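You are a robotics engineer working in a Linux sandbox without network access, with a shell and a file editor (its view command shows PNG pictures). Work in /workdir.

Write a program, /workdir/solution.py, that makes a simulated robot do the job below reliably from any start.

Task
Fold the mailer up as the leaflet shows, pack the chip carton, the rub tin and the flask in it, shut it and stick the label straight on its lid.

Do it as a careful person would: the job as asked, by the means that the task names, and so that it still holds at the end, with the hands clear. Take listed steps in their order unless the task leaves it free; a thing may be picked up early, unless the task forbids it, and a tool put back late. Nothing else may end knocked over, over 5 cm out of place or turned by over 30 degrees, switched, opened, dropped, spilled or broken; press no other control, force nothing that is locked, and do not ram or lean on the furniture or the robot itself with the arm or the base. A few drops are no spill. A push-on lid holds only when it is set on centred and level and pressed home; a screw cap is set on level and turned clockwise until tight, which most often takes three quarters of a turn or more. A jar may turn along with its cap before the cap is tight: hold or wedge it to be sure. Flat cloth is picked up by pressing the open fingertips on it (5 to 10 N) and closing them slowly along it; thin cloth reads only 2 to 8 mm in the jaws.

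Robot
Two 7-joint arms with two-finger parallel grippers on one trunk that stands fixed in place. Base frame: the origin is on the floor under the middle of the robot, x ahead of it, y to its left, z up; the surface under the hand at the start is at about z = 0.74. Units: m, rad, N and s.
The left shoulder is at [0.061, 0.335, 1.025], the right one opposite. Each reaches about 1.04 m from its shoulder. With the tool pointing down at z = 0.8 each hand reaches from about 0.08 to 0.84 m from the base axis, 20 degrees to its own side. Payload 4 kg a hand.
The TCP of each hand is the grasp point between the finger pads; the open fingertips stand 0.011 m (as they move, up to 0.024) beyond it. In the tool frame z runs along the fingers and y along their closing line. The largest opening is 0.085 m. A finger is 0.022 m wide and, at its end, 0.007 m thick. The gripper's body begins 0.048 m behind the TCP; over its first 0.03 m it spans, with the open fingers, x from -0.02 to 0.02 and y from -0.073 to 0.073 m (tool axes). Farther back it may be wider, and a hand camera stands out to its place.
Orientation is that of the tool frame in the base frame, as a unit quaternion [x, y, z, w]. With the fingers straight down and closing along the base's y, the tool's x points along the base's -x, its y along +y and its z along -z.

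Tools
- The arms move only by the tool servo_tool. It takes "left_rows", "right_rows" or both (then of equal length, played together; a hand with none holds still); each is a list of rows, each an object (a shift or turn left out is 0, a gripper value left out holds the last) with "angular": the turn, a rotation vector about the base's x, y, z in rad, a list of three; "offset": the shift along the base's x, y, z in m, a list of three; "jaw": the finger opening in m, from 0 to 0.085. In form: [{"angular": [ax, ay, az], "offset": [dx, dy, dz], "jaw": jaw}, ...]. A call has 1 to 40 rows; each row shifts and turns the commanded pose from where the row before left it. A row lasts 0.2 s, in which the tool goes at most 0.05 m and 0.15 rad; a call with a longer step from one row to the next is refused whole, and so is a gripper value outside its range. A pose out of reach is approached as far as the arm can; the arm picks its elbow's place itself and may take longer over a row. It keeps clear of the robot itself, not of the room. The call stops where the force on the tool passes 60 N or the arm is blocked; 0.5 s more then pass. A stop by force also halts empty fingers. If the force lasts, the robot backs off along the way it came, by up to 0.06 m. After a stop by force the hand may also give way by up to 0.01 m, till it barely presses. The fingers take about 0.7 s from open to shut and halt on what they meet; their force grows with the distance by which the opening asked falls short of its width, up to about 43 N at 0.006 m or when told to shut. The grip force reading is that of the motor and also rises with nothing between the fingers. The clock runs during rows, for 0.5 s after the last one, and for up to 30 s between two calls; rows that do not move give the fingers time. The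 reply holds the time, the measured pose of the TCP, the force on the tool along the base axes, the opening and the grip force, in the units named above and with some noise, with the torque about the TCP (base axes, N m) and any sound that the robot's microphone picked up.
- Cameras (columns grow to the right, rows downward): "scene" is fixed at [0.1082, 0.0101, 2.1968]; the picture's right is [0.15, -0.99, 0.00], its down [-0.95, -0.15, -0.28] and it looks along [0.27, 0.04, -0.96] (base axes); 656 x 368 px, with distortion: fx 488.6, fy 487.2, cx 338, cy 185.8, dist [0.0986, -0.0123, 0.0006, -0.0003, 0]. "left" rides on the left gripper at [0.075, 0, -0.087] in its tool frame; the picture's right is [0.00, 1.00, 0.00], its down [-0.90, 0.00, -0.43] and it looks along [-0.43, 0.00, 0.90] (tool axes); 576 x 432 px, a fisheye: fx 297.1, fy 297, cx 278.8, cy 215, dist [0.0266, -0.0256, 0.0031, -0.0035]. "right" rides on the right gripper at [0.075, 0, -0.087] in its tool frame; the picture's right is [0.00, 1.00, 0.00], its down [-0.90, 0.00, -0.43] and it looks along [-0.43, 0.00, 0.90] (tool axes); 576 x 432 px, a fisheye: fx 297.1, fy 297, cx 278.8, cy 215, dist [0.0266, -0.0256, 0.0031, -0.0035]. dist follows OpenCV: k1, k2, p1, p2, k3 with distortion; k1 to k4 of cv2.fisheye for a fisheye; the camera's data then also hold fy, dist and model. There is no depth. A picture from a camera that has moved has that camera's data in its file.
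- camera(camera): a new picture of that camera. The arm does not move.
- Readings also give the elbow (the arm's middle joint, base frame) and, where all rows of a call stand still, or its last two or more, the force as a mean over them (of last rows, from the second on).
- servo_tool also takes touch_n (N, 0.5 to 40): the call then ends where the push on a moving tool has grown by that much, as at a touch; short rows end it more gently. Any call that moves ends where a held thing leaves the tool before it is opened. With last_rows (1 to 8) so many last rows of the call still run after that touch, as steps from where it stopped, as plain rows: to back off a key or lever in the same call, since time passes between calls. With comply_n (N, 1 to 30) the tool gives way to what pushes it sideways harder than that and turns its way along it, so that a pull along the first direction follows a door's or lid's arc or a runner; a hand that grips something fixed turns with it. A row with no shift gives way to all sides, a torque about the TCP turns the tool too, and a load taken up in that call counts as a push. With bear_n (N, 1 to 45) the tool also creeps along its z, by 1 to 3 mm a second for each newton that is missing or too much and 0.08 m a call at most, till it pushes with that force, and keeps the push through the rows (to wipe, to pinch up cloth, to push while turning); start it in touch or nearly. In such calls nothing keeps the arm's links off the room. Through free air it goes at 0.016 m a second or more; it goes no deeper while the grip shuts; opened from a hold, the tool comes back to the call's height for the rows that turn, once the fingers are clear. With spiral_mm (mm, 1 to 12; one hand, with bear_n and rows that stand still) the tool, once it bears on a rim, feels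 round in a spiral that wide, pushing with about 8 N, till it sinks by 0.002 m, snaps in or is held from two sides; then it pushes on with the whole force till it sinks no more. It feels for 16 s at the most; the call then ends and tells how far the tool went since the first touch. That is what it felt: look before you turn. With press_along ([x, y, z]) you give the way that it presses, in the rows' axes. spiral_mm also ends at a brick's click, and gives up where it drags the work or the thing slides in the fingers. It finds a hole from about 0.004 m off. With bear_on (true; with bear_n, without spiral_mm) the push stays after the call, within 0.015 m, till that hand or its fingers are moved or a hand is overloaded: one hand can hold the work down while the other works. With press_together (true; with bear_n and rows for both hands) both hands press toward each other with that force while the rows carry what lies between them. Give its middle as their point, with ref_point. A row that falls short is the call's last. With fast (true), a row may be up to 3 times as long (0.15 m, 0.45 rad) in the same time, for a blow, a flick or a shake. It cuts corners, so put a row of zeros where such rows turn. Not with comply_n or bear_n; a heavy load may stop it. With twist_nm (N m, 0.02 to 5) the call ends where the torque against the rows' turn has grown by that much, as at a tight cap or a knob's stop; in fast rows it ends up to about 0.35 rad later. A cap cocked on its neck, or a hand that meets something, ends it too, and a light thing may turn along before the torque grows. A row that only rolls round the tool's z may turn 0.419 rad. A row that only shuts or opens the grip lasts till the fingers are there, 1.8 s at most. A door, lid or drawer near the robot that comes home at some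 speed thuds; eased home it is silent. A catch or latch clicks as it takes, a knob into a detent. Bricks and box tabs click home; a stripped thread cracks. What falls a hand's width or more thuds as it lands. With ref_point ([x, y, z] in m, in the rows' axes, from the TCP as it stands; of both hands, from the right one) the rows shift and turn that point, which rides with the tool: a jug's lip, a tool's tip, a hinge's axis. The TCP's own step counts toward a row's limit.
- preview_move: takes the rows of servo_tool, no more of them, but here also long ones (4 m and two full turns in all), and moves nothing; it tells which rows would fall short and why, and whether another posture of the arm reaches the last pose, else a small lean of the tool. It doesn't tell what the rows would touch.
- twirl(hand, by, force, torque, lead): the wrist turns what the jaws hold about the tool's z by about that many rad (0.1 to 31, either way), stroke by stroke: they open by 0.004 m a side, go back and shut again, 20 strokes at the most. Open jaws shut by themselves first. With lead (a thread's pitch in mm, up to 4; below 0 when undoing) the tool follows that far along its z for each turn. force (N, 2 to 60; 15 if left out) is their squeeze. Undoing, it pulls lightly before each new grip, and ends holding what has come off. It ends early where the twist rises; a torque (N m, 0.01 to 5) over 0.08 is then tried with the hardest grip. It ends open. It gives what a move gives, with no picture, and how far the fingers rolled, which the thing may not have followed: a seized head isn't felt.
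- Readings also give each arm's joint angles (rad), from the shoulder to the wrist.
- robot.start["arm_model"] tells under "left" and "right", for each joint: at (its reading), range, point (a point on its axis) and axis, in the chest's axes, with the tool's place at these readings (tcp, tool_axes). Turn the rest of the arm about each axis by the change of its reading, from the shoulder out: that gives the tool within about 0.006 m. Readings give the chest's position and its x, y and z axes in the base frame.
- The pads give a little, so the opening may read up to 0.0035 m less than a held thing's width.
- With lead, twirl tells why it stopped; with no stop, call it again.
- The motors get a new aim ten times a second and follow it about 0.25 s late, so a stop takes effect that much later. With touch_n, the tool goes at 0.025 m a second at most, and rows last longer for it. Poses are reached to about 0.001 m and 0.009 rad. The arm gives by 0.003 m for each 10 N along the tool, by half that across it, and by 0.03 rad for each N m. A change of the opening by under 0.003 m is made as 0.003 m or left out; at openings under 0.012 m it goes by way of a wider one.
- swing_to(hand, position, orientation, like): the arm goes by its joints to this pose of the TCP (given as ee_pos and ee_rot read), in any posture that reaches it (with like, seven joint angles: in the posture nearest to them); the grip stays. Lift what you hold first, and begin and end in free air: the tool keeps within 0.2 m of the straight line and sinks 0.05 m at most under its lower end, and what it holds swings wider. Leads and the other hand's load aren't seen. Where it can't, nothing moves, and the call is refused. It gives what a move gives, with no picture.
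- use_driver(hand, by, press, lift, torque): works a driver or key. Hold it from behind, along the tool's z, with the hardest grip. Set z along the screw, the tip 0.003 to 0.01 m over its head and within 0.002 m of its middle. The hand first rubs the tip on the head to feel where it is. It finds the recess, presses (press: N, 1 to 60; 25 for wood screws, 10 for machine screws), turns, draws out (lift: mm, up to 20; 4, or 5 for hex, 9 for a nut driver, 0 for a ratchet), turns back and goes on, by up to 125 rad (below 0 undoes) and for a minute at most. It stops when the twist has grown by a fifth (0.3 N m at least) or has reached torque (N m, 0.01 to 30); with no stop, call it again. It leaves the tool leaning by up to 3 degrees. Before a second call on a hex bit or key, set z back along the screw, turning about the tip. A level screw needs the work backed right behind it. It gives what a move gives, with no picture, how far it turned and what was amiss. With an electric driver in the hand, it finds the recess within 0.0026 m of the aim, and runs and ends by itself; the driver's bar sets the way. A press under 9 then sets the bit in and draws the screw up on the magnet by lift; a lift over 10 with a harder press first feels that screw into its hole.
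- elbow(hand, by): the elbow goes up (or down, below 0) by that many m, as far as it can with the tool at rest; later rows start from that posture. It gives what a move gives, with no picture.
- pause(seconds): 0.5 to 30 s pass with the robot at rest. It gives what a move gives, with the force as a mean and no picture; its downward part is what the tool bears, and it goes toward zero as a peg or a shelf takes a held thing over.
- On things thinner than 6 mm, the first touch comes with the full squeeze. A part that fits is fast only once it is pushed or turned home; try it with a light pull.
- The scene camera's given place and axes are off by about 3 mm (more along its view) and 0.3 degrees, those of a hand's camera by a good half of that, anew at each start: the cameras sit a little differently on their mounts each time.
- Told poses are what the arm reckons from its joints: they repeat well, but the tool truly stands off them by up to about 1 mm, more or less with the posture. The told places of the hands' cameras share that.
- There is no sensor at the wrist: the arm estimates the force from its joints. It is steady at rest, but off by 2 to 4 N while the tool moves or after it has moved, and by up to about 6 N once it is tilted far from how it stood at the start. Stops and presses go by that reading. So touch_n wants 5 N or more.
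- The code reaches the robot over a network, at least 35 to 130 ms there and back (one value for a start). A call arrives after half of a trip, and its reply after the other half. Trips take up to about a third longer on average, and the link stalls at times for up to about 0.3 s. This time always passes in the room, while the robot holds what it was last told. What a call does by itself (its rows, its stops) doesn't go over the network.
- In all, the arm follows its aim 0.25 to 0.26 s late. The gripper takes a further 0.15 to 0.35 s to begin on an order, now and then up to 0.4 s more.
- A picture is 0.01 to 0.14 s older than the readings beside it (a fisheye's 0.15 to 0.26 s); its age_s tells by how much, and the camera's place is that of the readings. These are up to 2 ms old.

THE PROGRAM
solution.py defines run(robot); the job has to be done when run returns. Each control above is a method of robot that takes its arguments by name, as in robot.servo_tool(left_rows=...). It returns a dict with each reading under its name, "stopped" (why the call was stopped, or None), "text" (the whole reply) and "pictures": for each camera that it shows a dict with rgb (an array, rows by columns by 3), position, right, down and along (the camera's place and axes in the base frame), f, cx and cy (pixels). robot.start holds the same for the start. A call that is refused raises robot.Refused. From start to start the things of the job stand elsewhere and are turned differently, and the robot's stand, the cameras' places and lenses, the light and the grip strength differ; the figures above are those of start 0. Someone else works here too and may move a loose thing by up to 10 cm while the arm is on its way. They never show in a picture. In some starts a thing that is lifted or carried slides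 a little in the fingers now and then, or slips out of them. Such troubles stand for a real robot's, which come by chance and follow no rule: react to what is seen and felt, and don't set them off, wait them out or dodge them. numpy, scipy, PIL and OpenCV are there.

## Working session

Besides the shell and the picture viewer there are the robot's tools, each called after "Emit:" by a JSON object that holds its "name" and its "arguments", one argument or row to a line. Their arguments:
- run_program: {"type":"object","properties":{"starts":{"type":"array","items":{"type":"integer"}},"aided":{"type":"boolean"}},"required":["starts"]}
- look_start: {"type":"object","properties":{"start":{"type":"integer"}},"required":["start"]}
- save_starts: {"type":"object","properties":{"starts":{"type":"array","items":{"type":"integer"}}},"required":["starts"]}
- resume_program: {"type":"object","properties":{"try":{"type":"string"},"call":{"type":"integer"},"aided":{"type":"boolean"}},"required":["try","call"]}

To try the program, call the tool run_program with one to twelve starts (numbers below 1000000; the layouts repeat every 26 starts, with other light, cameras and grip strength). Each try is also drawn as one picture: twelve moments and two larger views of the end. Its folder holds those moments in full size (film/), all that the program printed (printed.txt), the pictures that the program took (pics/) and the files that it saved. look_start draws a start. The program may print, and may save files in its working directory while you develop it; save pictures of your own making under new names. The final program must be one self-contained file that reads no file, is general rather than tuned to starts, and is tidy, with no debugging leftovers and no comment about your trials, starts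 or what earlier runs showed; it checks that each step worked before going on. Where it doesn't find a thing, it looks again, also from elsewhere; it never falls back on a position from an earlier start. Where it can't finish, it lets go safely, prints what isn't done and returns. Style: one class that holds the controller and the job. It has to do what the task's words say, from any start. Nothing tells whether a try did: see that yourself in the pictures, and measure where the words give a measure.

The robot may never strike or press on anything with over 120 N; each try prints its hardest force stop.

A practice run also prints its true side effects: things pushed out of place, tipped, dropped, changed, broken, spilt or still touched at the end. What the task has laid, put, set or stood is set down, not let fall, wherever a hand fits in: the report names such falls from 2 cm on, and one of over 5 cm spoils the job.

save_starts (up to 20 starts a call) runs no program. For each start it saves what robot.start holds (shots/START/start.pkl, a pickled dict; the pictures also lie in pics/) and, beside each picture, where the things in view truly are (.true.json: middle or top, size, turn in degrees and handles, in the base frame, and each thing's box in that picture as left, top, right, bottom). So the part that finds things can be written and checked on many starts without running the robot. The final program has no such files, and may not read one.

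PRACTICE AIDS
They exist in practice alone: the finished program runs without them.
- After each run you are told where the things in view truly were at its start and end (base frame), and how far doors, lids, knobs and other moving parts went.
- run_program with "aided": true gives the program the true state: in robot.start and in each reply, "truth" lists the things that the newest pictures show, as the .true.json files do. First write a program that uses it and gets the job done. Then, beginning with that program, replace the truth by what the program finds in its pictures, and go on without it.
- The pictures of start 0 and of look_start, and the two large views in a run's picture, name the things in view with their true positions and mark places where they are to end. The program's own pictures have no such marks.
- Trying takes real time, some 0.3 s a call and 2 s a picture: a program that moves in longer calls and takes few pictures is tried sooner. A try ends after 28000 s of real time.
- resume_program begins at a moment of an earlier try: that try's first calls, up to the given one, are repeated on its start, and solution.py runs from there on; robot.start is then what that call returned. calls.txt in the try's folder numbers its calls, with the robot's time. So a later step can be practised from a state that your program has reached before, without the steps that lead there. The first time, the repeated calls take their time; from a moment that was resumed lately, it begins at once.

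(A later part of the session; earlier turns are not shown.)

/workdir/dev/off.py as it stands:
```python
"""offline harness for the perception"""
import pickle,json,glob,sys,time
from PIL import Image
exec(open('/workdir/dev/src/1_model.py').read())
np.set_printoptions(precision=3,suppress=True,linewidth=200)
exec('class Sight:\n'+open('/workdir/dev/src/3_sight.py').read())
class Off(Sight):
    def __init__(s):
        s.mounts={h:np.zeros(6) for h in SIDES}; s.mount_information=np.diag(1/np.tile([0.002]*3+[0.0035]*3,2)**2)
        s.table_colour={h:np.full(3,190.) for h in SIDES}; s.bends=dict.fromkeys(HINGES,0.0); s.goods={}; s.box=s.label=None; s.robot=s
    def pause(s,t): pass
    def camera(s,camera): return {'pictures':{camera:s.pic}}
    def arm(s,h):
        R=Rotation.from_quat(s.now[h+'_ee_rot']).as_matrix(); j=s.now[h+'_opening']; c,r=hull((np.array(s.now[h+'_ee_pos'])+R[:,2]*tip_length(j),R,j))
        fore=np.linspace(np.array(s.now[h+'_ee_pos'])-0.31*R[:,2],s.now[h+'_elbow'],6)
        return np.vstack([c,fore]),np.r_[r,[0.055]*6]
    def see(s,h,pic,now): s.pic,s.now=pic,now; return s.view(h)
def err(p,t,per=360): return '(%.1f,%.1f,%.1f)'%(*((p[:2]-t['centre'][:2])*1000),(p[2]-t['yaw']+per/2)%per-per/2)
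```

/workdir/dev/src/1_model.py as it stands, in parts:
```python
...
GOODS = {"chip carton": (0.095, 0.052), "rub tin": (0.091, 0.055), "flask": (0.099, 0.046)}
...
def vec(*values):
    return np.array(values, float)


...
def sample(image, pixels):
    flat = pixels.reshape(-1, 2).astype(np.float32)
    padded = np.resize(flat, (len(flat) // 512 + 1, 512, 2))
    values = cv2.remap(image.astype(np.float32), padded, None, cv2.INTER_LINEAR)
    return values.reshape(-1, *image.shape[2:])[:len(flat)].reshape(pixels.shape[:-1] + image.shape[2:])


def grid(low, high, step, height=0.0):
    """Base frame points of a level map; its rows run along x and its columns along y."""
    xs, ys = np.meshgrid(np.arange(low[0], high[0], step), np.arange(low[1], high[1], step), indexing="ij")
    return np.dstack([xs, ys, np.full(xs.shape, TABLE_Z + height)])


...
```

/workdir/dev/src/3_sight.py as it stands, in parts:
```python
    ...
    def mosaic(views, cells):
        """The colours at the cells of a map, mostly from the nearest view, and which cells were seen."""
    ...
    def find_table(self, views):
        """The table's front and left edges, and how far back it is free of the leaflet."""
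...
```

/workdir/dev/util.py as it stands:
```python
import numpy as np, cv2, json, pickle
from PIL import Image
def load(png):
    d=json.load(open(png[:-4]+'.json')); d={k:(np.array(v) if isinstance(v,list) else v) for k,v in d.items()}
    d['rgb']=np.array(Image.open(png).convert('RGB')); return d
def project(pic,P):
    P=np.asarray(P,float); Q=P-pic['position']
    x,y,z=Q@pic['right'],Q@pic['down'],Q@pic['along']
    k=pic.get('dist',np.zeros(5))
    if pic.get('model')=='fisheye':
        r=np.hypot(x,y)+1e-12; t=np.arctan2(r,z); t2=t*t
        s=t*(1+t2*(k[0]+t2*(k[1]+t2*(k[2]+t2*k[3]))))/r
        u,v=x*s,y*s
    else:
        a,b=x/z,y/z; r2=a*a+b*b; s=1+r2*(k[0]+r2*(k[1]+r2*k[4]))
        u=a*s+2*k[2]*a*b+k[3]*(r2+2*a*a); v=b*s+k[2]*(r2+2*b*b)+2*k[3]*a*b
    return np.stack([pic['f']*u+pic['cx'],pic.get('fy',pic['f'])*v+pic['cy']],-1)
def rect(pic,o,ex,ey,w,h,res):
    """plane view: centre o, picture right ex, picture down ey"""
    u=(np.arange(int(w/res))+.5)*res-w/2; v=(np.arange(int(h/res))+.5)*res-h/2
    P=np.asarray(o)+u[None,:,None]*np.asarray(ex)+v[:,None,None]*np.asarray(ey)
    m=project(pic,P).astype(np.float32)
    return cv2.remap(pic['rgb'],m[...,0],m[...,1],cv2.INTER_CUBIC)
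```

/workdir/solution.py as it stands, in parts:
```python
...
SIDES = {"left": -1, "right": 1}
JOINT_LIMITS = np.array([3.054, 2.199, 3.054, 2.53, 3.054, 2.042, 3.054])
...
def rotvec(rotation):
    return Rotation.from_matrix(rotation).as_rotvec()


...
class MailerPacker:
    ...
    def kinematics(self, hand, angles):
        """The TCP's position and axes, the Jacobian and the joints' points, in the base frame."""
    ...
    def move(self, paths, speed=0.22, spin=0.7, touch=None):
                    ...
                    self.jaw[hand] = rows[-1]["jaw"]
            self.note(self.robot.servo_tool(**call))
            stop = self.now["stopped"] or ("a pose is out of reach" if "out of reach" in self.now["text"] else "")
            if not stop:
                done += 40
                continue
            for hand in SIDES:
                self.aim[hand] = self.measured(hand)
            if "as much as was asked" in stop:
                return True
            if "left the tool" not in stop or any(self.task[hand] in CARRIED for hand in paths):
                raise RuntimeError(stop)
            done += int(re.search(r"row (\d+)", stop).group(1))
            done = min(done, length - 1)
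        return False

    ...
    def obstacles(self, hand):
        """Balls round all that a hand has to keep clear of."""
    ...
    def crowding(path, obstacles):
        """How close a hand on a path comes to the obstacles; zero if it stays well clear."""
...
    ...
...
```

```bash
        spots = [(np.clip(x - 0.03, 0.36, 0.6), y + 0.02, unit(vec(-1, 0.7, 0))), (0.5, 0.45, Y), (0.58, 0.25, -X),
                 (0.4, 0.3, Y), (0.55, 0.2, -Y)]
        if not self.search("left", spots, lambda views: name in self.find_goods(views, list({name, *self.goods}))):
            raise RuntimeError(f"the {name} isn't to be seen")

    def pick(self, name, then=()):
        """Takes one of the goods and lifts it just over the others."""
        width = GOODS[name][1]
        for _ in range(4):
            place, axes = self.goods[name], self.grasp(name)
            height = 0.003 + 0.012 * abs(axes[2, 0]) + 0.04 * abs(axes[2, 1])
            tip, axes, _ = self.aloft(*place[:2], height, axes)
            self.travel("left", (tip - 0.05 * axes[:, 2], axes, OPEN), 0.08, [(tip, axes, OPEN)] * 2 + list(then))
            if not self.find_goods([self.view("left")], [name]):
                self.locate(name)
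            elif np.linalg.norm((self.goods[name] - place)[:2]) < 0.012 and abs(sin(self.goods[name][2] - place[2])) < 0.14:
                break
        else:
            raise RuntimeError(f"the {name} doesn't stay in view")
        tip = self.aloft(*self.goods[name][:2], height, axes)[0]
        self.run("left", [(tip - 0.02 * axes[:, 2], axes, width + 0.024)], 0.1)
        if self.run("left", [(tip, axes, width + 0.024)], touch=10):
            raise RuntimeError(f"the fingers met something beside the {name}")
        self.grip("left", width - 0.008)
        self.task["left"] = name
        self.check_grip(name)
        self.shift("left", 0.022 * Z, 0.06)
        return height

    def check_grip(self, name):
        if not -0.006 < self.now["left_opening"] - GOODS[name][1] < 0.006:
            raise RuntimeError(f"the {name} isn't in the fingers")

    def set_aside(self, name, needed):
        """Puts one of the goods on the nearest bare spot within easy reach."""
        self.locate(name)
        cells = self.table_map()
        x, y = cells[..., 0], cells[..., 1]
        off_table = (x < self.front) | (x > self.back - 0.03) | (y > self.left)
        taken = paint(cells, [self.footprint(other) for other in self.goods if other != name]
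                      + [put(self.box, outline) for outline in OUTLINES.values()])
        spare = np.minimum.reduce([distance(cells, needed) - 0.064, distance(cells, taken) - 0.084,
                                   distance(cells, off_table) - 0.058])
        reach = np.linalg.norm(cells[..., :2] - shoulder("left")[:2], axis=-1)
        cost = np.linalg.norm(cells[..., :2] - self.goods[name][:2], axis=-1) + 30 * np.maximum(0, -spare)
        cost[(reach < 0.29) | (reach > 0.67) | (y < self.box[1])] = np.inf
        spot = cells[np.unravel_index(cost.argmin(), cost.shape)]
        self.pick(name, [self.aloft(*spot[:2], 0.025, self.grasp(name))])
        tip, axes, jaw = self.here("left")
        self.run("left", [(np.r_[local(self.frame, spot)[:2], tip[2]], axes, jaw)], 0.1)
        self.check_grip(name)
        self.goods[name] = vec(*spot[:2], self.goods[name][2])
        self.shift("left", -0.014 * Z, 0.06)
        self.shift("left", -0.014 * Z, 0.02, touch=6)
        self.let_go("left")
        self.grip("left", OPEN)
        if not self.find_goods([self.view("left")], [name]):
            self.locate(name)

    def pack(self, name):
        """Lays one of the goods in the mailer, on those that are in it."""
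        self.look("left")
        self.locate(name)
        if self.grasp(name)[2, 2] > -cos(3):
            cells = self.table_map()
            self.set_aside(name, distance(cells, paint(cells, [put(self.box, OUTLINES["base"])])) < 0.1)
        axes, jaw, level = lean(-Y), GOODS[name][1] - 0.008, GOODS_HEIGHT * len(self.packed)
        way_in = [(vec(u, v, 0.088), axes, jaw) for u, v in ((-0.19, -0.035), (0, -0.03), (0, -0.005))]
        beside = vec(-0.19, -0.035, 0.025), axes, jaw
        height = self.pick(name, [beside, beside] + way_in)
        self.travel("left", beside, 0.025, way_in)
        self.check_grip(name)
        self.watch("right")
        rest = CARD + level + height
        self.run("left", way_in + [(vec(0, -0.005, rest + 0.009), axes, jaw)], 0.12)
        touched = self.shift("left", -0.018 * Z, 0.02, touch=6)
        self.check_grip(name)
        if not touched or self.tip("left")[2] > rest + 0.012:
            raise RuntimeError(f"the {name} doesn't come to rest in the mailer")
        self.task["left"] = None
        self.packed.append(name)
        del self.goods[name]
        self.grip("left", jaw + 0.02)
        self.run("left", [(tip + 0.012 * Z, axes, jaw + 0.02) for tip, _, _ in way_in[::-1]])
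E
cat > 6_fold.py <<'E'

    # Finger work on flaps. A flap turns about a hinge point from the direction out toward up.

    @staticmethod
    def under(hinge, out, up, angle, reach, axes, shape=FINGERS):
        """Where the fingertips lie against a flap's underside, so far from its hinge."""
        along, away = out * cos(angle) + up * sin(angle), out * sin(angle) - up * cos(angle)
        return hinge + reach * along + (CARD / 2 + (shape @ axes.T @ -away).max()) * away

    def against(self, hinge, out, up, angle, length, overlap, axes, shape=FINGERS):
        """Where the fingers touch a flap, with their tips or, if they lean over it, with their sides."""
        along, away = out * cos(angle) + up * sin(angle), out * sin(angle) - up * cos(angle)
        back = -axes[:, 2]
        if back @ away >= 0 or back @ along < 0.3:
            return self.under(hinge, out, up, angle, length - overlap, axes, shape)
        shaft = unit(along * (back @ along) + away * (back @ away))
        flank = unit(away - shaft * (away @ shaft))
        edge = hinge + length * along + CARD / 2 * away + (shape @ axes.T @ -flank).max() * flank
        return edge - shaft * min(overlap, (edge[2] - 0.005) / max(shaft[2], 1e-6))

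    def shove(self, hinge, out, reach, axes, first, last):
        """The path that pushes a wall up from one angle to another; axes gives the tool's for each."""
        return [(self.under(hinge, out, Z, a, reach, axes(a)), axes(a), 0.0) for a in span(first, last)]

    def press(self, hand, u, v, axes, force, top=0.12):
        """Holds the blank down with open fingertips."""
        self.let_go(hand)
        self.travel(hand, (vec(u, v, 0.008), axes, OPEN), top)
        if not any(self.task.values()) and self.tip(HANDS[-SIDES[hand]])[2] > 0.15:
            self.watch(HANDS[-SIDES[hand]])
        self.sync(hand)
        zero = self.force(hand)
        self.task[hand] = "press"
        self.shift(hand, -0.014 * Z, 0.05)
        self.bear(hand, force, zero)

    def prise(self, hand, hinge, out, length, axes, push):
        """Starts a flat flap's fold by pressing on its edge and rolling it up."""
        back = (FINGERS[FINGERS[:, 2] == 0] @ axes.T @ -out).max()

        def pose(angle, depth, height=-0.0008):
            return hinge + (length - depth) * (out * cos(angle) + Z * sin(angle)) + back * out + height * Z, axes, 0.0

        self.travel(hand, pose(0, -0.006, 0.006))
        self.sync(hand)
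        zero, depth = self.force(hand), 0.003
        self.run(hand, [pose(0, -0.006), pose(0, depth)], 0.03)
        for _ in range(4):
            lack = push - (self.force(hand) - zero) @ out
            if lack < 1.5:
                break
            depth += min(0.004, lack / 2200)
            self.run(hand, [pose(0, depth)], 0.03)
        self.run(hand, [pose(a, depth) for a in span(2, 44, 4)], 0.04)
        self.run(hand, [pose(a, depth) for a in span(44, 22, 5)] + [pose(22, -0.014)], 0.06)

    def overfold(self, hand, hinge, out, axes, first):
        """Folds a wall nearly flat onto the base, so that it springs back to upright."""
        goal, aim, marks = 161, 158, np.arange(130, 181)
        heights = np.array([self.under(hinge, out, Z, a, 0.06, axes(a))[2] for a in marks])
        self.run(hand, self.shove(hinge, out, 0.06, axes, first, aim), 0.08)
        for _ in range(12):
            angle = np.interp(-self.tip(hand)[2], -heights, marks)
            if angle > goal - 1:
                break
            if aim - angle < 10 and aim < goal + 9:
                aim = min(goal + 9, aim + max(1.5, 11 - (aim - angle)))
                self.run(hand, self.shove(hinge, out, 0.06, axes, aim, aim), 0.03)
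            else:
                self.pause(1)
        self.run(hand, self.shove(hinge, out, 0.06, axes, goal + 2, goal + 2), 0.03)
        self.pause(2)
        self.run(hand, self.shove(hinge, out, 0.06, axes, goal, 84), 0.08)

    # The front and back walls

    def hold_base(self):
        self.press("right", 0.03, 0.035, lean(-Y, 0, 12), vec(0, 4, 32))

    def hold_side(self):
        self.press("right", 0.195, 0.0, lean(X, 10, 0), vec(0, -3, 34), top=0.06)

    def crease_front(self):
        def axes(angle):
            return lean(X, 0, np.interp(angle, [20, 90], [-25, -10]))

        self.post("left")
        self.hold_base()
        self.prise("left", vec(-0.025, -0.059, 0), -Y, 0.0703, lean(X, 0, -3), 13)
        path = self.shove(vec(-0.015, -0.059, CARD / 2), -Y, 0.058, axes, 22, 105)
        self.run("left", [(path[0][0] - 0.02 * Y, *path[0][1:])] + path, 0.08)
        self.run("left", self.shove(vec(-0.015, -0.059, CARD / 2), -Y, 0.058, axes, 105, 45), 0.1)
        self.shift("left", vec(0, -0.02, 0.05))
        self.let_go("right")

    def crease_back(self):
        """Raises the back wall, with the lid on it, by its left ear."""
        hand, level = "left", tool(X * cos(28) - Y * sin(28), Y)
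        hinge, corner = vec(-0.095, 0.088, CARD / 2), vec(-0.095, 0.059, CARD / 2)

        def ear(angle):
            return -X * cos(angle) + Z * sin(angle)

        def fork(angle, depth, jaw=0.03):
            edge = hinge + 0.054 * ear(angle) - CARD / 2 * ear(angle + 90)
            return edge - depth * ear(55) + jaw / 2 * ear(145), turn(Y, 55) @ level, jaw

        def stroke(wall, bend):
            rotation = turn(X, wall) @ turn(Y, bend)
            return corner + rotation @ held, rotation @ level, 0.0

        self.post(hand)
        self.hold_base()
        self.prise(hand, vec(-0.095, 0.092, 0), -X, 0.054, lean(Y, -3, 0), 9)
        tip, axes, jaw = fork(16, 0.003)
        self.travel(hand, (tip - 0.012 * X + 0.03 * Z, axes, jaw), 0)
        self.run(hand, [(tip - 0.012 * X, axes, jaw)]
                 + [fork(16 + 39 * t, 0.003 + 0.025 * t) for t in np.linspace(0, 1, 7)], 0.06)
        self.run(hand, [(*fork(55, 0.028, CARD)[:2], 0.0)], 0.03)
        self.task[hand] = "ear"
        held = turn(Y, -55) @ (self.here(hand)[0] - corner)
        self.hold_side()
        self.run(hand, [stroke(a, np.interp(a, [20, 85], [55, 0])) for a in range(5, 126, 5)], 0.08, spin=0.6)
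        self.pause(2)
        self.run(hand, [stroke(a, 0) for a in range(120, 64, -5)], 0.06, spin=0.6)
        self.let_go(hand)
        self.let_go("right")

    def stand_back(self):
        def axes(angle):
            return lean(X, *np.interp(angle, [90, 135], [1, 0]) * vec(-30, 25))

        hinge, first = vec(0.01, 0.059, CARD / 2), min(65, self.bends["back wall"] + 5)
        tip, start, jaw = self.shove(hinge, Y, 0.06, axes, first, first)[0]
        self.post("left")
        self.hold_side()
        self.travel("left", (tip + 0.06 * Y - 0.2 * X, start, jaw), 0.1, self.shove(hinge, Y, 0.06, axes, first, 160))
        self.shift("left", 0.2 * X)
        self.overfold("left", hinge, Y, axes, first)
        tip, end, jaw = self.here("left")
        self.run("left", [(tip + 0.03 * Y, end, jaw), (tip + 0.03 * Y - 0.24 * X, end, jaw)])
        self.let_go("right")

    def stand_front(self):
        def axes(angle):
            return lean(X, -10, np.interp(angle, [50, 90, 130], [-20, -15, -10]))

        hinge = vec(0.02, -0.059, CARD / 2)
        path = self.shove(hinge, -Y, 0.06, axes, 35, 160)
        self.post("left")
        self.hold_side()
        self.travel("left", (path[0][0] - 0.02 * Y, *path[0][1:]), 0.1, path)
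        self.overfold("left", hinge, -Y, axes, 35)
        self.shift("left", 0.06 * Z)
        self.let_go("right")

    # Holding and moving the mailer by its front wall

    def take_handle(self, hand):
        s = SIDES[hand]
        if self.task[hand] == "wall":
            return
        self.let_go(HANDS[-s])
        self.look(hand)
        tip, axes = vec(s * 0.05, -0.0605, 0.044), lean(s * X, s * 20, -2)
        self.travel(hand, (tip - 0.045 * axes[:, 2] - 0.003 * Y, axes, 0.045), 0.13, [(tip, axes, 0.0)])
        self.watch(HANDS[-s])
        self.run(hand, [(tip - 0.003 * Y, axes, 0.045)], 0.1)
        self.run(hand, [(tip, axes, 0.02)], 0.03)
        self.grip(hand, 0.0)
        self.task[hand] = "wall"

    def carry(self, hand, place):
        """Takes the mailer by its front wall and draws it to a place."""
        self.take_handle(hand)
        if np.linalg.norm((place - self.box)[:2]) > 0.012 or abs(wrap(place[2] - self.box[2])) > 4:
            tip, axes, jaw = self.here(hand)
            goal = local(self.frame, put(place, tip)), turn(Z, place[2] - self.frame[2]) @ axes, jaw
            other = HANDS[-SIDES[hand]]
            if (place[1] - self.box[1]) * SIDES[other] < 0:
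                self.box = place
                self.post(other)
                self.box = self.frame
            self.run(hand, [(tip + 0.002 * Z, axes, jaw), (goal[0] + 0.002 * Z, *goal[1:]), goal], 0.1)
            self.box = self.frame = place

    # The ears and the side walls

    def ear_path(self, s, wall, first, last):
        path = []
        for angle in span(first, last, 8):
            if wall == "back":
                hinge, inward = vec(s * 0.095, 0.059, np.interp(angle, [60, 110], [0.015, 0.03])), -Y
                axes = lean(s * X, s * np.interp(angle, [0, 30, 60, 95, 130, 160], [40, 42, 45, 32, 15, 5]),
                            np.interp(angle, [-5, 25, 55, 90, 130, 160], [12, -3, -20, -21, -22, -23]))
            else:
                hinge, inward = vec(s * 0.095, -0.059, 0.036), Y
                axes = lean(-Y, s * np.interp(angle, [0, 90, 160], [5, 8, 5]),
                            np.interp(angle, [0, 45, 130, 160], [-8, 0, 6, 8]))
            path.append((self.against(hinge, s * X, inward, angle, 0.054, 0.013, axes), axes, 0.0))
        return path

    def steady(self, s):
        """Has the other hand hold the mailer where side s can be folded, and measures it there."""
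        holder, place = HANDS[-s], self.station(0.4 if s > 0 else 0.29)
        if self.task[holder] != "wall":
            self.carry(holder, place)
            self.look(HANDS[s])

    def fold_ears(self, s):
        hand = HANDS[s]
        self.steady(s)
        for wall, top, lead_in in (("back", 0.12, [vec(0.06 * s, 0.02, 0.03), 0.02 * Y]), ("front", 0.1, [-0.01 * Y])):
            path = self.ear_path(s, wall, -55, 158)
            path = [(path[0][0] + offset, *path[0][1:]) for offset in lead_in] + path
            self.travel(hand, path[0], top, path)
            self.run(hand, path[1:], 0.09)
            self.pause(4)
            self.run(hand, self.ear_path(s, wall, 158, 75), 0.1)
            self.shift(hand, 0.07 * Z)

    def roll_path(self, s, first, last):
        """Rolls a side over: one finger leads the inner wall round and the other backs the outer wall."""
        def direction(angle):
            return s * X * cos(angle) + Z * sin(angle)

        path = []
        for angle in span(first, last, 5):
            outer = np.interp(angle, [0, 20, 60, 115], [0, 8, 35, 90])
            top = np.interp(angle, [0, 20, 60, 115, 180, 254], [0, 10, 17, 20, 52, 86])
            hinge = vec(s * 0.0983, 0, CARD / 2) + 0.071 * direction(outer) + 0.0069 * direction(outer + top)
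            tilt = np.interp(angle, [20, 60, 110, 150, 205, 250], [30, 30, 20, 12, 10, -11])
            axes = lean(-Y, s * tilt, -6)
            reach = np.interp(angle, [90, 125, 170, 250], [0.048, 0.057, 0.057, 0.051])
            sense = np.sign(axes[0, 1] * s)
            outward = sense * axes[:, 1]
            pad = self.against(hinge, s * X, Z, angle, 0.0683, 0.0683 - reach, axes, FINGER * [1, -sense, 1])
            backing = np.interp(angle, [170, 195], [0.108, 0.1008]) - 0.037 * sin(min(tilt, 0))
            jaw = (backing - s * pad[0]) / (s * outward[0]) * np.interp(angle, [135, 172], [0, 1])
            path.append((pad + outward * jaw / 2, axes, max(jaw, 0)))
        return path

    def lift_side(self, s):
        """Starts the folds of a flat side by pressing on its end and rolling it up."""
        def pose(angle, depth=None, height=0.0):
            if depth is None:
                depth = np.interp(angle, [0, 8, 20, 45], [0.003, 0.004, 0.008, 0.011])
            tilt = np.interp(angle, [3, 14], [2, 30])
            end = vec(s * 0.0983, 0, CARD / 2 + height) + (0.1462 - depth) * vec(s * cos(angle), 0, sin(angle))
            beyond = np.interp(angle, [5, 20], [0.0021, 0.004])
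            return (end + 0.006 * vec(s * cos(tilt), 0, -sin(tilt)) - beyond * vec(s * sin(tilt), 0, cos(tilt)),
                    lean(-Y, s * tilt, -6), 0.0)

        hand = HANDS[s]
        self.travel(hand, pose(0, -0.007, 0.006), 0.1, [pose(a) for a in (0, 10, 20, 45)] + self.roll_path(s, 20, 250))
        self.run(hand, [pose(0, -0.007), pose(0)], 0.03)
        self.run(hand, [pose(a) for a in span(1, 14, 1.5)], 0.04)
        self.run(hand, [pose(a) for a in span(16, 28, 3)], 0.06)
        self.run(hand, [pose(a) for a in span(30, 48, 3)], 0.06)
        self.run(hand, [pose(a) for a in span(45, 22, 5)] + [pose(22, -0.02)], 0.08)

    def roll_side(self, s):
        """Rolls a side over the ears and squeezes it until its tabs click into the base."""
        def clamp(tilt, gap, jaw):
            axes = lean(-Y, s * tilt, -6)
            outward = axes[:, 1] * np.sign(axes[0, 1] * s)
            return vec(s * 0.0998, 0, 0.059) + 0.037 * axes[:, 2] - outward * gap / 2, axes, jaw

        hand = HANDS[s]
        self.steady(s)
        tip, axes, jaw = self.roll_path(s, 20, 20)[0]
        behind = [(tip + 0.02 * s * X + height * Z, axes, jaw) for height in (0.01, 0)]
        if self.bends[hand + " outer wall"] < 12:
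            self.lift_side(s)
            self.run(hand, behind, 0.1)
        else:
            self.travel(hand, behind[1], 0.16, self.roll_path(s, 20, 250))
        self.run(hand, self.roll_path(s, 20, 135), 0.1)
        self.sounds = ""
        for first, last in ((135, 175), (175, 215), (215, 250)):
            self.run(hand, self.roll_path(s, first, last), 0.04)
        self.run(hand, [clamp(7 * t - 11, 0.033 - 0.015 * t, 0.031 - 0.019 * t) for t in np.linspace(0, 1, 7)], 0.03)
        self.run(hand, [clamp(4 * t - 4, 0.018 - 0.008 * t, 0.012 - 0.012 * t) for t in np.linspace(0, 1, 5)], 0.03)
        self.shift(hand, -0.019 * Z, 0.02)
        self.shift(hand, 0.01 * Z, 0.03)
        self.grip(hand, 0.025)
        self.shift(hand, 0.09 * Z)

    # The lid

    @staticmethod
    def tuck_pinch(s, bend, jaw=0.0, back=0.0):
        axes, rotation = lean(s * X, s * 62), turn(X, bend)
        return LID_HINGE + 0.1145 * Z + rotation @ (vec(s * 0.05, 0, 0.04) - back * axes[:, 2]), rotation @ axes, jaw

    def hold_tuck(self, s):
        hand, bend = HANDS[s], max(0, self.bends["tuck"])
        self.post(HANDS[-s])
        self.travel(hand, self.tuck_pinch(s, bend, 0.05, 0.06), 0.2, [self.tuck_pinch(s, a) for a in range(0, 110, 10)])
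        self.watch(HANDS[-s])
        self.run(hand, [self.tuck_pinch(s, bend, 0.05)], 0.1)
        self.run(hand, [self.tuck_pinch(s, bend, 0.02)], 0.03)
        self.grip(hand, 0.0)
        self.task[hand] = "tuck"

    def wing_path(self, s, first, last):
        path = []
        for angle in span(first, last, 8):
            axes = lean(s * X, s * np.interp(angle, [0, 60, 100, 140, 175], [50, 50, 40, 25, 15]),
                        np.interp(angle, [0, 45, 90, 130, 175], [5, -10, -20, -30, -38]))
            path.append((self.against(vec(s * 0.087, 0.06, 0.138), s * X, -Y, angle, 0.061, 0.014, axes), axes, 0.0))
        return path

    def fold_wing(self, s):
        hand, path = HANDS[s], self.wing_path(s, -15, 177)
        tip, axes, jaw = path[0]
        self.hold_tuck(-s)
        self.travel(hand, (tip + vec(0.05 * s, 0.01, 0.02), axes, jaw), 0.16, path)
        self.run(hand, [(tip + 0.01 * Y, axes, jaw)] + path, 0.09)
        self.pause(4)
        self.run(hand, self.wing_path(s, 177, 85), 0.1)
        self.shift(hand, vec(0.08 * s, -0.03, 0))
        self.let_go(HANDS[-s])

    def fold_tuck(self):
        self.hold_tuck(-1)
        self.run("left", [self.tuck_pinch(-1, a) for a in span(max(0, self.bends["tuck"]), 106)], 0.1)
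        self.pause(5)
        self.run("left", [self.tuck_pinch(-1, a) for a in span(106, 55)], 0.1)
        self.let_go("left")

    def shut(self):
        """Pinches the tuck in against the lid, steers it behind the front wall and presses the lid home."""
        def roof(lid, tuck):
            ridge = LID_HINGE + turn(X, lid) @ (0.1145 * Z)
            return (ridge + turn(X, lid + tuck) @ vec(0, CARD / 2, 0.044),
                    ridge + turn(X, lid) @ vec(0, CARD / 2, -0.04))

        def straddle(front, tilt, jaw):
            return front + vec(0, cos(tilt), -sin(tilt)) * jaw / 2, lean(-X, 0, tilt), jaw

        def slope(front, back):
            return np.degrees(np.arctan2(front[2] - back[2], back[1] - front[1]))

        def pinch(first, last):
            path = []
            for tuck in span(first, last, 3):
                lid = np.interp(tuck, [40, 49, 60, 72, 85, 100, 113], [0, 0, 25, 40, 49, 53, 55])
                front, back = roof(max(lid, min(self.bends["lid"], 40)), tuck)
                jaw = min(OPEN, np.linalg.norm(back - front) + np.interp(tuck, [70, 85], [0.02, 0]))
                path.append(straddle(front, min(slope(front, back), np.interp(tuck, [50, 72], [-18, 8])), jaw))
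            return path

        hand, start = "left", np.clip(self.bends["tuck"] - 9, 30, 60)
        tip, axes, jaw = pinch(start, start)[0]
        self.post("right")
        self.travel(hand, (tip + 0.02 * Z, axes, jaw), 0.25, pinch(start, 113))
        self.watch("right")
        for first, last, speed in ((start, 72, 0.06), (72, 95, 0.04), (95, 113, 0.04)):
            self.run(hand, pinch(first, last), speed)
        holds = [roof(lid, 113) for lid in span(55, 63, 2)]
        self.run(hand, [straddle(front, slope(front, back), np.linalg.norm(back - front)) for front, back in holds], 0.03)
        path, narrow = [], self.jaw[hand]
        for lid in span(63, 90, 2):
            tilt, jaw = np.interp(lid, [63, 80], [slope(*holds[-1]), 0]), np.interp(lid, [63, 76], [narrow, OPEN])
            path.append(straddle(roof(lid, 113)[1] - vec(0, cos(tilt), -sin(tilt)) * jaw, tilt, jaw))
        self.run(hand, path[:8], 0.03)
        self.run(hand, path[8:], 0.03)
        self.shift(hand, -0.004 * Z, 0.02)
        self.shift(hand, 0.01 * Z, 0.02)
        self.shift(hand, 0.06 * Z, 0.05)
E
cat > 8_job.py <<'E'

    # The job

    def recover(self):
        """Frees both hands after a step has gone wrong, setting down whatever is still carried."""
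        for hand in SIDES:
            try:
                if self.task[hand] in GOODS and self.now[hand + "_opening"] > GOODS[self.task[hand]][1] - 0.006:
                    self.shift(hand, -(self.tip(hand)[2] + 0.002) * Z, touch=6)
                if self.task[hand] != "label":
                    if self.task[hand] is None and self.tip(hand)[2] < 0.19:
                        self.task[hand] = "nothing"
                    self.let_go(hand)
            except (RuntimeError, self.robot.Refused) as trouble:
                print(f"The {hand} hand couldn't draw back: {trouble}")

    def achieve(self, what, action, done, eye=None, expected=(), tries=3):
        """Repeats an action until its check holds; eye names the hand that measures the mailer afterwards."""
        for _ in range(tries):
            if done():
                return
            try:
                action()
            except (RuntimeError, self.robot.Refused) as trouble:
                print(f"Trying to {what}: {trouble}")
                self.recover()
            if eye:
                self.look(eye, expected)
        if not done():
            raise RuntimeError(f"couldn't {what}")

    def bend(self, what, action, eye, expected, least):
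        """Folds until the first of the expected bends is at least so large."""
        hinge = next(iter(expected))
        self.achieve(what, action, lambda: self.bends[hinge] >= least, eye, expected)

    def lay_out(self):
        self.survey()
        self.look("left")
        self.achieve("slide the blank square", self.slide_blank, self.blank_ready, "left", tries=7)
        if self.clear_way([self.box], self.box):
            self.look("left")

    def raise_walls(self):
        self.bend("crease the front wall", self.crease_front, "left", {"front wall": 42}, 20)
        self.bend("crease the back wall", self.crease_back, "left", {"back wall": 58, "left back ear": 0, "lid": 0}, 35)
        self.bend("stand the back wall up", self.stand_back, "left", {"back wall": 86}, 78)
        self.bend("stand the front wall up", self.stand_front, "left", {"front wall": 90}, 78)

    def close_side(self, s):
        hand = HANDS[s]
        ears = {f"{hand} front ear": 92, f"{hand} back ear": 92}
        rolled = {f"{hand} outer wall": 90, f"{hand} wall top": 82, f"{hand} inner wall": 98}
        self.achieve(f"fold the {hand} ears in", lambda: self.fold_ears(s),
                     lambda: min(self.bends[name] for name in ears) > 55, hand, ears)
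        self.sounds = ""
        self.achieve(f"roll the {hand} side over", lambda: self.roll_side(s),
                     lambda: "click" in self.sounds and self.bends[f"{hand} outer wall"] > 80, hand, rolled)
        self.bends.update({**rolled, **dict.fromkeys(ears, 90), "front wall": 90, "back wall": 90})
        self.loose -= {*rolled, *ears, "front wall", "back wall"}

    def bring(self, place):
        """Draws the folded mailer to a place and lets go of it."""
        def draw():
            self.carry("left", place)
            self.let_go("left")

        self.achieve("move the mailer", draw, lambda: self.task["left"] is None
                     and np.linalg.norm((place - self.box)[:2]) < 0.025 and abs(wrap(self.box[2] - SQUARE)) < 6, "left")

    def pack_goods(self):
        self.bring(vec(0.48, max(-0.03, self.feeder_edge() + 0.23), SQUARE))
        for name in GOODS:
            self.achieve(f"pack the {name}", lambda: self.pack(name), lambda: name in self.packed, tries=5)

    def close_lid(self):
        self.look("left")
        self.bring(vec(0.53, max(0.1, self.feeder_edge() + 0.3), SQUARE))
        for s, hand in HANDS.items():
            self.bend(f"fold the {hand} wing in", lambda: self.fold_wing(s), hand, {f"{hand} wing": 100}, 70)
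        self.bend("fold the tuck", self.fold_tuck, "left", {"tuck": 49}, 35)
        self.bend("shut the lid", self.shut, "left", {"lid": 90, "tuck": 89}, 85)

    def steps(self):
        return [("lay the blank out", self.lay_out), ("raise the front and back walls", self.raise_walls),
                ("close the left side", lambda: self.close_side(-1)), ("close the right side", lambda: self.close_side(1)),
                ("pack the goods", self.pack_goods), ("shut the lid", self.close_lid)]

    def work(self):
        steps = self.steps()
        try:
            while steps:
                steps[0][1]()
                steps.pop(0)
        except (RuntimeError, self.robot.Refused) as trouble:
            print(f"Stopped: {trouble}. Not done: {', '.join(what for what, _ in steps)}.")
            self.recover()


def run(robot):
    MailerPacker(robot).work()
E
python - <<'E'
s=open('/workdir/dev/src/1_model.py').read()
s=s.replace("CARD = 0.003\n","CARD = 0.003\nLID_HINGE = np.array([0, 0.06, 0.0726])  # once the back wall stands\n")
open('/workdir/dev/src/1_model.py','w').write(s)
s=open('/workdir/dev/src/2_motion.py').read()
s=s.replace("        self.goods = {}\n","        self.goods = {}\n        self.packed = []\n")
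open('/workdir/dev/src/2_motion.py','w').write(s)
s=open('/workdir/dev/src/3_sight.py').read()
s=s.replace('''def fit_mailer(self, views, place, loose, calibrate=False):
        """Finds the mailer near a place; loose says''','''def fit_mailer(self, views, place, known, loose, calibrate=False):
        """Finds the mailer near a place and the known bends; loose says''')
s=s.replace("{**self.bends, **dict(zip(loose","{**known, **dict(zip(loose").replace("[self.bends[name] for name in loose]","[known[name] for name in loose]")
s=s.replace("yaws[best]), {}, calibrate=True)","yaws[best]), self.bends, {}, calibrate=True)")
open('/workdir/dev/src/3_sight.py','w').write(s)
E
cat > /workdir/dev/debug.py <<'E'


# ---------------------------------------------------------------- practice only
import inspect, pickle, os, time, traceback
LOG=open('log.txt','w')
def log(*a): print(*a,file=LOG,flush=True)
def fmt(v,n=0): return ','.join('%.*f'%(n,x) for x in v)
def ab(n): return ''.join(w[0] for w in n.split())
SKIP={'move','run','shift','grip','pause','note','<lambda>','wrapper','achieve','bend','view','swing','<listcomp>'}
STATE=('frame','aim','jaw','task','mounts','mount_information','table_colour','front','left','back','box','label','goods','packed','bends','loose','sounds')
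class Spy:
    def __init__(s,robot,c): s.r=robot; s.c=c; s.Refused=robot.Refused; s.start=robot.start
    def __getattr__(s,k):
        f=getattr(s.r,k)
        def wrapper(**kw):
            try: r=f(**kw)
            except s.Refused as e: log('REFUSED',k,e); raise
            s.c.spy(k,kw,r); return r
        return wrapper
class Dev(MailerPacker):
    def __init__(self,robot):
        if 'arm_model' not in robot.start: robot.start['arm_model']=pickle.load(open('/workdir/shots/0/start.pkl','rb'))['arm_model']
        self.T={}; self.n=0; self.last={}; self.seen={h:np.zeros(3) for h in SIDES}; self.looks=[]; self.states=[]; self.pics=0
        super().__init__(Spy(robot,self)); self.truth(robot.start)
    def truth(self,r):
        if 'truth' not in r: return
        for t in self.T.values(): t['old']=True
        for t in r['truth']: self.T[t['name'].replace('mailer ','').replace('lid wing','wing').replace('tuck flap','tuck')]=dict(t)
        if 'mailer' in self.T:
            V=turn(Z,self.T['mailer']['yaw'])@Y
            for w,sg in (('back',1),('front',-1)):
                if self.T.get(w+' wall',{'old':1}).get('old'):
                    for n in ('left %s ear'%w,'right %s ear'%w):
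                        t=self.T.get(n)
                        if t and not t.get('old'):
                            a=np.array(t['axis']); th=np.degrees(np.arctan2(a[2],sg*a@V))%180; self.T[w+' wall']=dict(now=th if th<175 else 0)
    def changes(self):
        out=[]
        for n,t in sorted(self.T.items()):
            if 'now' in t and abs(t['now']-self.last.get(n,0))>1.9: self.last[n]=t['now']; out.append('%s=%d'%(ab(n),round(t['now'])))
            if 'now' not in t and 'centre' in t and n!='inside':
                p=np.r_[np.array(t['centre'])*1000,t['yaw'],t['tilt']]
                if n in self.last and abs(p-self.last[n]).max()>2.5 and n not in self.task.values(): out.append('%s(%s)'%(n.split()[-1],fmt(p)))
                if n not in self.last or abs(p-self.last[n]).max()>2.5: self.last[n]=p
        return ' '.join(out)
    def spy(self,k,kw,r):
        self.n+=1; self.truth(r); keep=self.now; self.now=r
        tag='<'.join([f.function for f in inspect.stack(0)[1:9] if f.function not in SKIP][:2])
        hands=[h for h in SIDES if h+'_rows' in kw or kw.get('hand')==h or abs(self.force(h)-self.seen[h]).max()>5]
        for h in hands: self.seen[h]=self.force(h)
        s=[ '%s(%s) F(%s)'%(h[0],fmt(self.tip(h)*1000),fmt(self.force(h)))+(' o%.1f'%(r[h+'_opening']*1000) if 0.0003<r[h+'_opening']<0.084 else '') for h in hands]
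        bad=(r['stopped'] or '')[:110]+''.join(l[:200] for l in r['text'].split('\n') if 'out of reach' in l or 'heard' in l)
        if 'as much as' in r['text']: bad='TOUCH'
        if 'reach' in bad: bad+=str([r[h+'_joint angles'] for h in hands])
        ch=self.changes()
        if k not in('pause','camera') or ch or bad or s: log('%d %.0fs'%(self.n,r['time']),tag+('*'+k if k=='swing_to' else ''),*s,'!! '+bad if bad else '','| '+ch if ch else '')
        self.now=keep
    def error(self,p,n,period=360):
        t=self.T.get(n)
        return '?' if t is None else '%s(%s)'%('?'*t.get('old',0),fmt([*(turn(Z,-p[2])[:2,:2]@(p[:2]-t['centre'][:2])*1000),(p[2]-t['yaw']+period/2)%period-period/2],1))
    def view(self,hand):
        v=super().view(hand); v['n']=self.n; return v
    def fit_mailer(self,views,place,known,loose,calibrate=False):
        t=time.process_time(); out=super().fit_mailer(views,place,known,loose,calibrate); p,b,sh=out
        log('  FIT',inspect.stack(0)[1].function,[v['n'] for v in views],fmt(p*[1000,1000,1]),'err',self.error(p,'mailer'),'share %.2f'%sh,' '.join('%s=%d/%s'%(ab(n),round(b[n]),round(self.T[n]['now']) if n in self.T else '') for n in loose),'%.1fs'%(time.process_time()-t))
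        self.looks.append(dict(views=[{k:x for k,x in v.items() if k not in('rgb','light','redness','valid')}|dict(valid=np.packbits(v['valid'])) for v in views],place=place,known=dict(known),loose=loose,truth={k:dict(x) for k,x in self.T.items()},colour=dict(self.table_colour),out=out))
        return out
    def find_goods(self,views,names):
        f=super().find_goods(views,names); log('  GOODS',[v['n'] for v in views],*['%s:%s'%(n.split()[-1],self.error(self.goods[n],n,180) if n in f else '-') for n in names]); return f
    def find_label(self,views):
        f=super().find_label(views); log('  LABEL',[v['n'] for v in views],f and self.error(self.label,'label')); return f
    def find_table(self,views):
        super().find_table(views); log('  TABLE %.3f %.3f %.3f'%(self.front,self.left,self.back))
    def achieve(self,what,action,*a,**k):
        def act():
            log('== %s @%d %.1fs'%(what,self.n,self.now['time'])); self.states.append((what,self.n,pickle.dumps({k:getattr(self,k) for k in STATE+('T','last') if hasattr(self,k)})))
            try: action()
            except Exception as e: log('TROUBLE',e); raise
        return super().achieve(what,act,*a,**k)
    def restore(self,run,n):
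        st=[s for s in pickle.load(open('/workdir/runs/%s/dev.pkl'%run,'rb'))[1] if s[1]==n][-1]
        self.__dict__.update(pickle.loads(st[2])); self.n=n
    def go(self,first=0,last=None,extra=None):
        steps=self.steps()[first:last]+([('extra',extra)] if extra else []); self.steps=lambda:list(steps)
        try: self.work()
        except Exception: log('CRASH',traceback.format_exc())
        finally: pickle.dump((self.looks,self.states),open('dev.pkl','wb')); log('END %.0fs'%self.now['time'])
E
cat > /workdir/dev/mk.sh <<'E'
#!/bin/bash
# mk.sh final | mk.sh 'c.go()' 
cd /workdir; cat dev/src/*.py > solution.py
[ "$1" = final ] && exit
cat dev/debug.py >> solution.py; printf 'def run(robot):\n    c=Dev(robot)\n    %s\n' "$1" >> solution.py
E
cd /workdir; dev/mk.sh 'c.go(0,1)'; python -c "
import solution" ; wc -l dev/src/*
```

```text
  290 dev/src/1_model.py
  270 dev/src/2_motion.py
  230 dev/src/3_sight.py
   84 dev/src/4_look.py
  209 dev/src/5_table.py
  371 dev/src/6_fold.py
  101 dev/src/8_job.py
 1555 total
```

```bash
cd /workdir; rm -f log.txt; cat > dev/layouts.py <<'E'
exec(open('/workdir/dev/off.py').read())
import util
fish=project
def project(v,P): return util.project(v['pic'],P) if 'pic' in v else fish(v,P)
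out={}
for s in range(26):
    d=f'/workdir/shots/{s}'; st=pickle.load(open(d+'/start.pkl','rb')); T={}
    for f in glob.glob(d+'/pics/*.true.json'):
        for t in json.load(open(f))['things']: T[t['name']]=t
    p=st['pictures']['scene']; p={k:(np.array(v) if isinstance(v,list) else v) for k,v in p.items()}
    v=dict(pic=p,position=p['position'],valid=np.ones(p['rgb'].shape[:2],bool)); rgb=p['rgb']+4.
    c=sample(rgb,project(v,grid((0.4,-0.5),(0.72,0.5),0.012))).reshape(-1,3); c=c[c[:,0]<1.3*c[:,1]]; v['rgb']=rgb/np.median(c,0)
    o=Off(); o.find_table([v]); 
    out[s]=dict(front=o.front,left=o.left,back=o.back,**{n:vec(*T[n]['centre'][:2],T[n]['yaw']) for n in ['mailer','label',*GOODS]})
    print(s,'%.2f %.2f %.2f'%(o.front,o.left,o.back),end=' | ')
    col,_=o.mosaic([v],grid((0.15,-0.7),(1.0,0.75),0.005)); out[s]['im']=col
pickle.dump(out,open('/tmp/lay.pkl','wb'))
E
cd dev; python layouts.py
```

```text
0 0.27 0.78 0.77 | 1 0.38 0.58 0.90 | 2 0.37 0.64 0.88 | 3 0.33 0.58 0.86 | 4 0.33 0.64 0.84 | 5 0.33 0.52 0.84 | 6 0.28 0.70 0.81 | 7 0.34 0.53 0.83 | 8 0.33 0.54 0.83 | 9 0.27 0.62 0.79 | 10 0.29 0.71 0.79 | 11 0.28 0.69 0.89 | 12 0.23 0.53 0.75 | 13 0.38 0.62 0.90 | 14 0.33 0.62 0.82 | 15 0.39 0.62 0.91 | 16 0.28 0.63 0.81 | 17 0.33 0.69 0.84 | 18 0.28 0.58 0.82 | 19 0.23 0.53 0.84 | 20 0.28 0.69 0.77 | 21 0.28 0.67 0.79 | 22 0.29 0.73 0.75 | 23 0.33 0.56 0.84 | 24 0.33 0.67 0.86 | 25 0.37 0.48 0.89 | 
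```

```bash
cd /workdir; cat > dev/dry.py <<'E'
"""kinematic stand-in: python dry.py first last starts..."""
import sys,os,pickle,time
src=open('/workdir/solution.py').read(); os.makedirs('/tmp/dry%d'%os.getpid(),exist_ok=True); os.chdir('/tmp/dry%d'%os.getpid()); exec(compile(src,'solution.py','exec'))
LAY=pickle.load(open('/tmp/lay.pkl','rb')); LAY[0]['left']=0.68; LAY[11]['back']=0.8; LAY[19]['back']=0.75; LAY[25]['left']=0.55; LAY[22]['back']=0.8
class R:
    class Refused(Exception): pass
    def __init__(s,n): s.start=pickle.load(open(f'/workdir/shots/{n}/start.pkl','rb')); s.now=dict(s.start); s.notes=[]; s.swings=0
    def where(s): return '<'.join([f.function for f in inspect.stack(0)[2:12] if f.function not in SKIP|{'travel'}][:2])
    def servo_tool(s,**k):
        n=dict(s.now); n['stopped']=None; n['text']='heard: click'
        for h in SIDES:
            rows=k.get(h+'_rows') or []; p=np.array(n[h+'_ee_pos']); Rm=Rotation.from_quat(n[h+'_ee_rot']); q=np.array(n[h+'_joint angles']); over=np.zeros(7); short=0
            assert len(rows)<=40
            for r in rows:
                assert np.linalg.norm(r.get('offset',0))<=0.05 and 0<=r.get('jaw',0)<=0.085; json.dumps(r)
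                p=p+r.get('offset',0); Rm=Rotation.from_rotvec(r.get('angular',[0,0,0]))*Rm; n[h+'_opening']=r.get('jaw',n[h+'_opening'])
                for _ in range(6):
                    p1,R1,J,P=s.c.kinematics(h,q); e=np.r_[p-p1,rotvec(Rm.as_matrix()@R1.T)]
                    if abs(e).max()<0.003: break
                    d=J.T@np.linalg.solve(J@J.T+1e-4*np.eye(6),e); q=q+d/max(1,abs(d).max()/0.25)
                over=np.maximum(over,abs(q)-JOINT_LIMITS); short=max(short,abs(e).max()); n[h+'_elbow']=P[3]
            if rows:
                n[h+'_joint angles']=q; n[h+'_ee_pos']=p; n[h+'_ee_rot']=Rm.as_quat(); m=len(rows)
                if over.max()>0 or short>0.004: s.notes.append('%s %s j%d+%.2f'%(s.where(),h[0],over.argmax()+1,over.max())+(' SHORT' if short>0.004 else ''))
                for g,(_,w) in GOODS.items():
                    if abs(n[h+'_opening']-(w-0.008))<1e-6 and len(rows)==1 and 'offset' not in rows[0]: n[h+'_opening']=w-0.002; s.w=w
                    if s.c.task[h]==g: n[h+'_opening']=w-0.002
                if k.get('touch_n')==6: n['stopped']='as much as was asked'
        n['time']+=0.2*m+0.7; s.now=n; return n
    def swing_to(s,hand,position,orientation,like):
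        n=dict(s.now); n[hand+'_ee_pos']=position; n[hand+'_ee_rot']=orientation; n[hand+'_joint angles']=like; n['stopped']=None; n['time']+=5; s.now=n; s.swings+=1; return n
    def pause(s,seconds): s.now['time']+=seconds; return s.now
import json
class Dry(Dev):
    def view(s,h): return {}
    def find_table(s,v): s.front,s.left,s.back=(s.L[k] for k in('front','left','back'))
    def find_blank(s,v): s.box=s.L['mailer']
    def find_label(s,v): s.label=s.L['label']; return True
    def find_goods(s,v,names):
        for n in names:
            if n not in s.packed: s.goods.setdefault(n,s.L[n])
        return list(names)
    def fit_mailer(s,v,place,known,loose,calibrate=False): return place,known,1.0
    def label_on_lid(s,*a,**k): return vec(0.025,0.003,0)
    def best_route(s,hand,start,goal,top,then,angles=None):
        out=super().best_route(hand,start,goal,top,then,angles); s.route=(s.crowding(out[0][:-1],s.obstacles(hand))); return out
    def travel(s,hand,*a,**k):
        super().travel(hand,*a,**k)
        if s.route>0.25: s.robot.r.notes.append('%s crowd %.1f'%(s.robot.r.where(),s.route))
for n in map(int,sys.argv[3:] or range(26)):
    r=R(n); c=Dry(r); r.c=c; c.L=LAY[n]; t=time.time(); c.go(int(sys.argv[1]),int(sys.argv[2]))
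    w=[s[0] for s in c.states]
    print(n,'%.0fs cpu%.0f'%(r.now['time'],time.time()-t),'slides',sum('slide' in x for x in w),'aside',sum('aside' in x for x in w),'swings',r.swings,'; '.join(dict.fromkeys(r.notes)),flush=True)
txt=open('log.txt').read()
if 'CRASH' in txt: print(txt[txt.index('CRASH'):][:1500])
os.system('cp log.txt /tmp/log.txt')
E
export OMP_NUM_THREADS=1; timeout 550 python dev/dry.py 0 9 17
```

```text
17 893s cpu14 slides 1 aside 0 swings 13 
```

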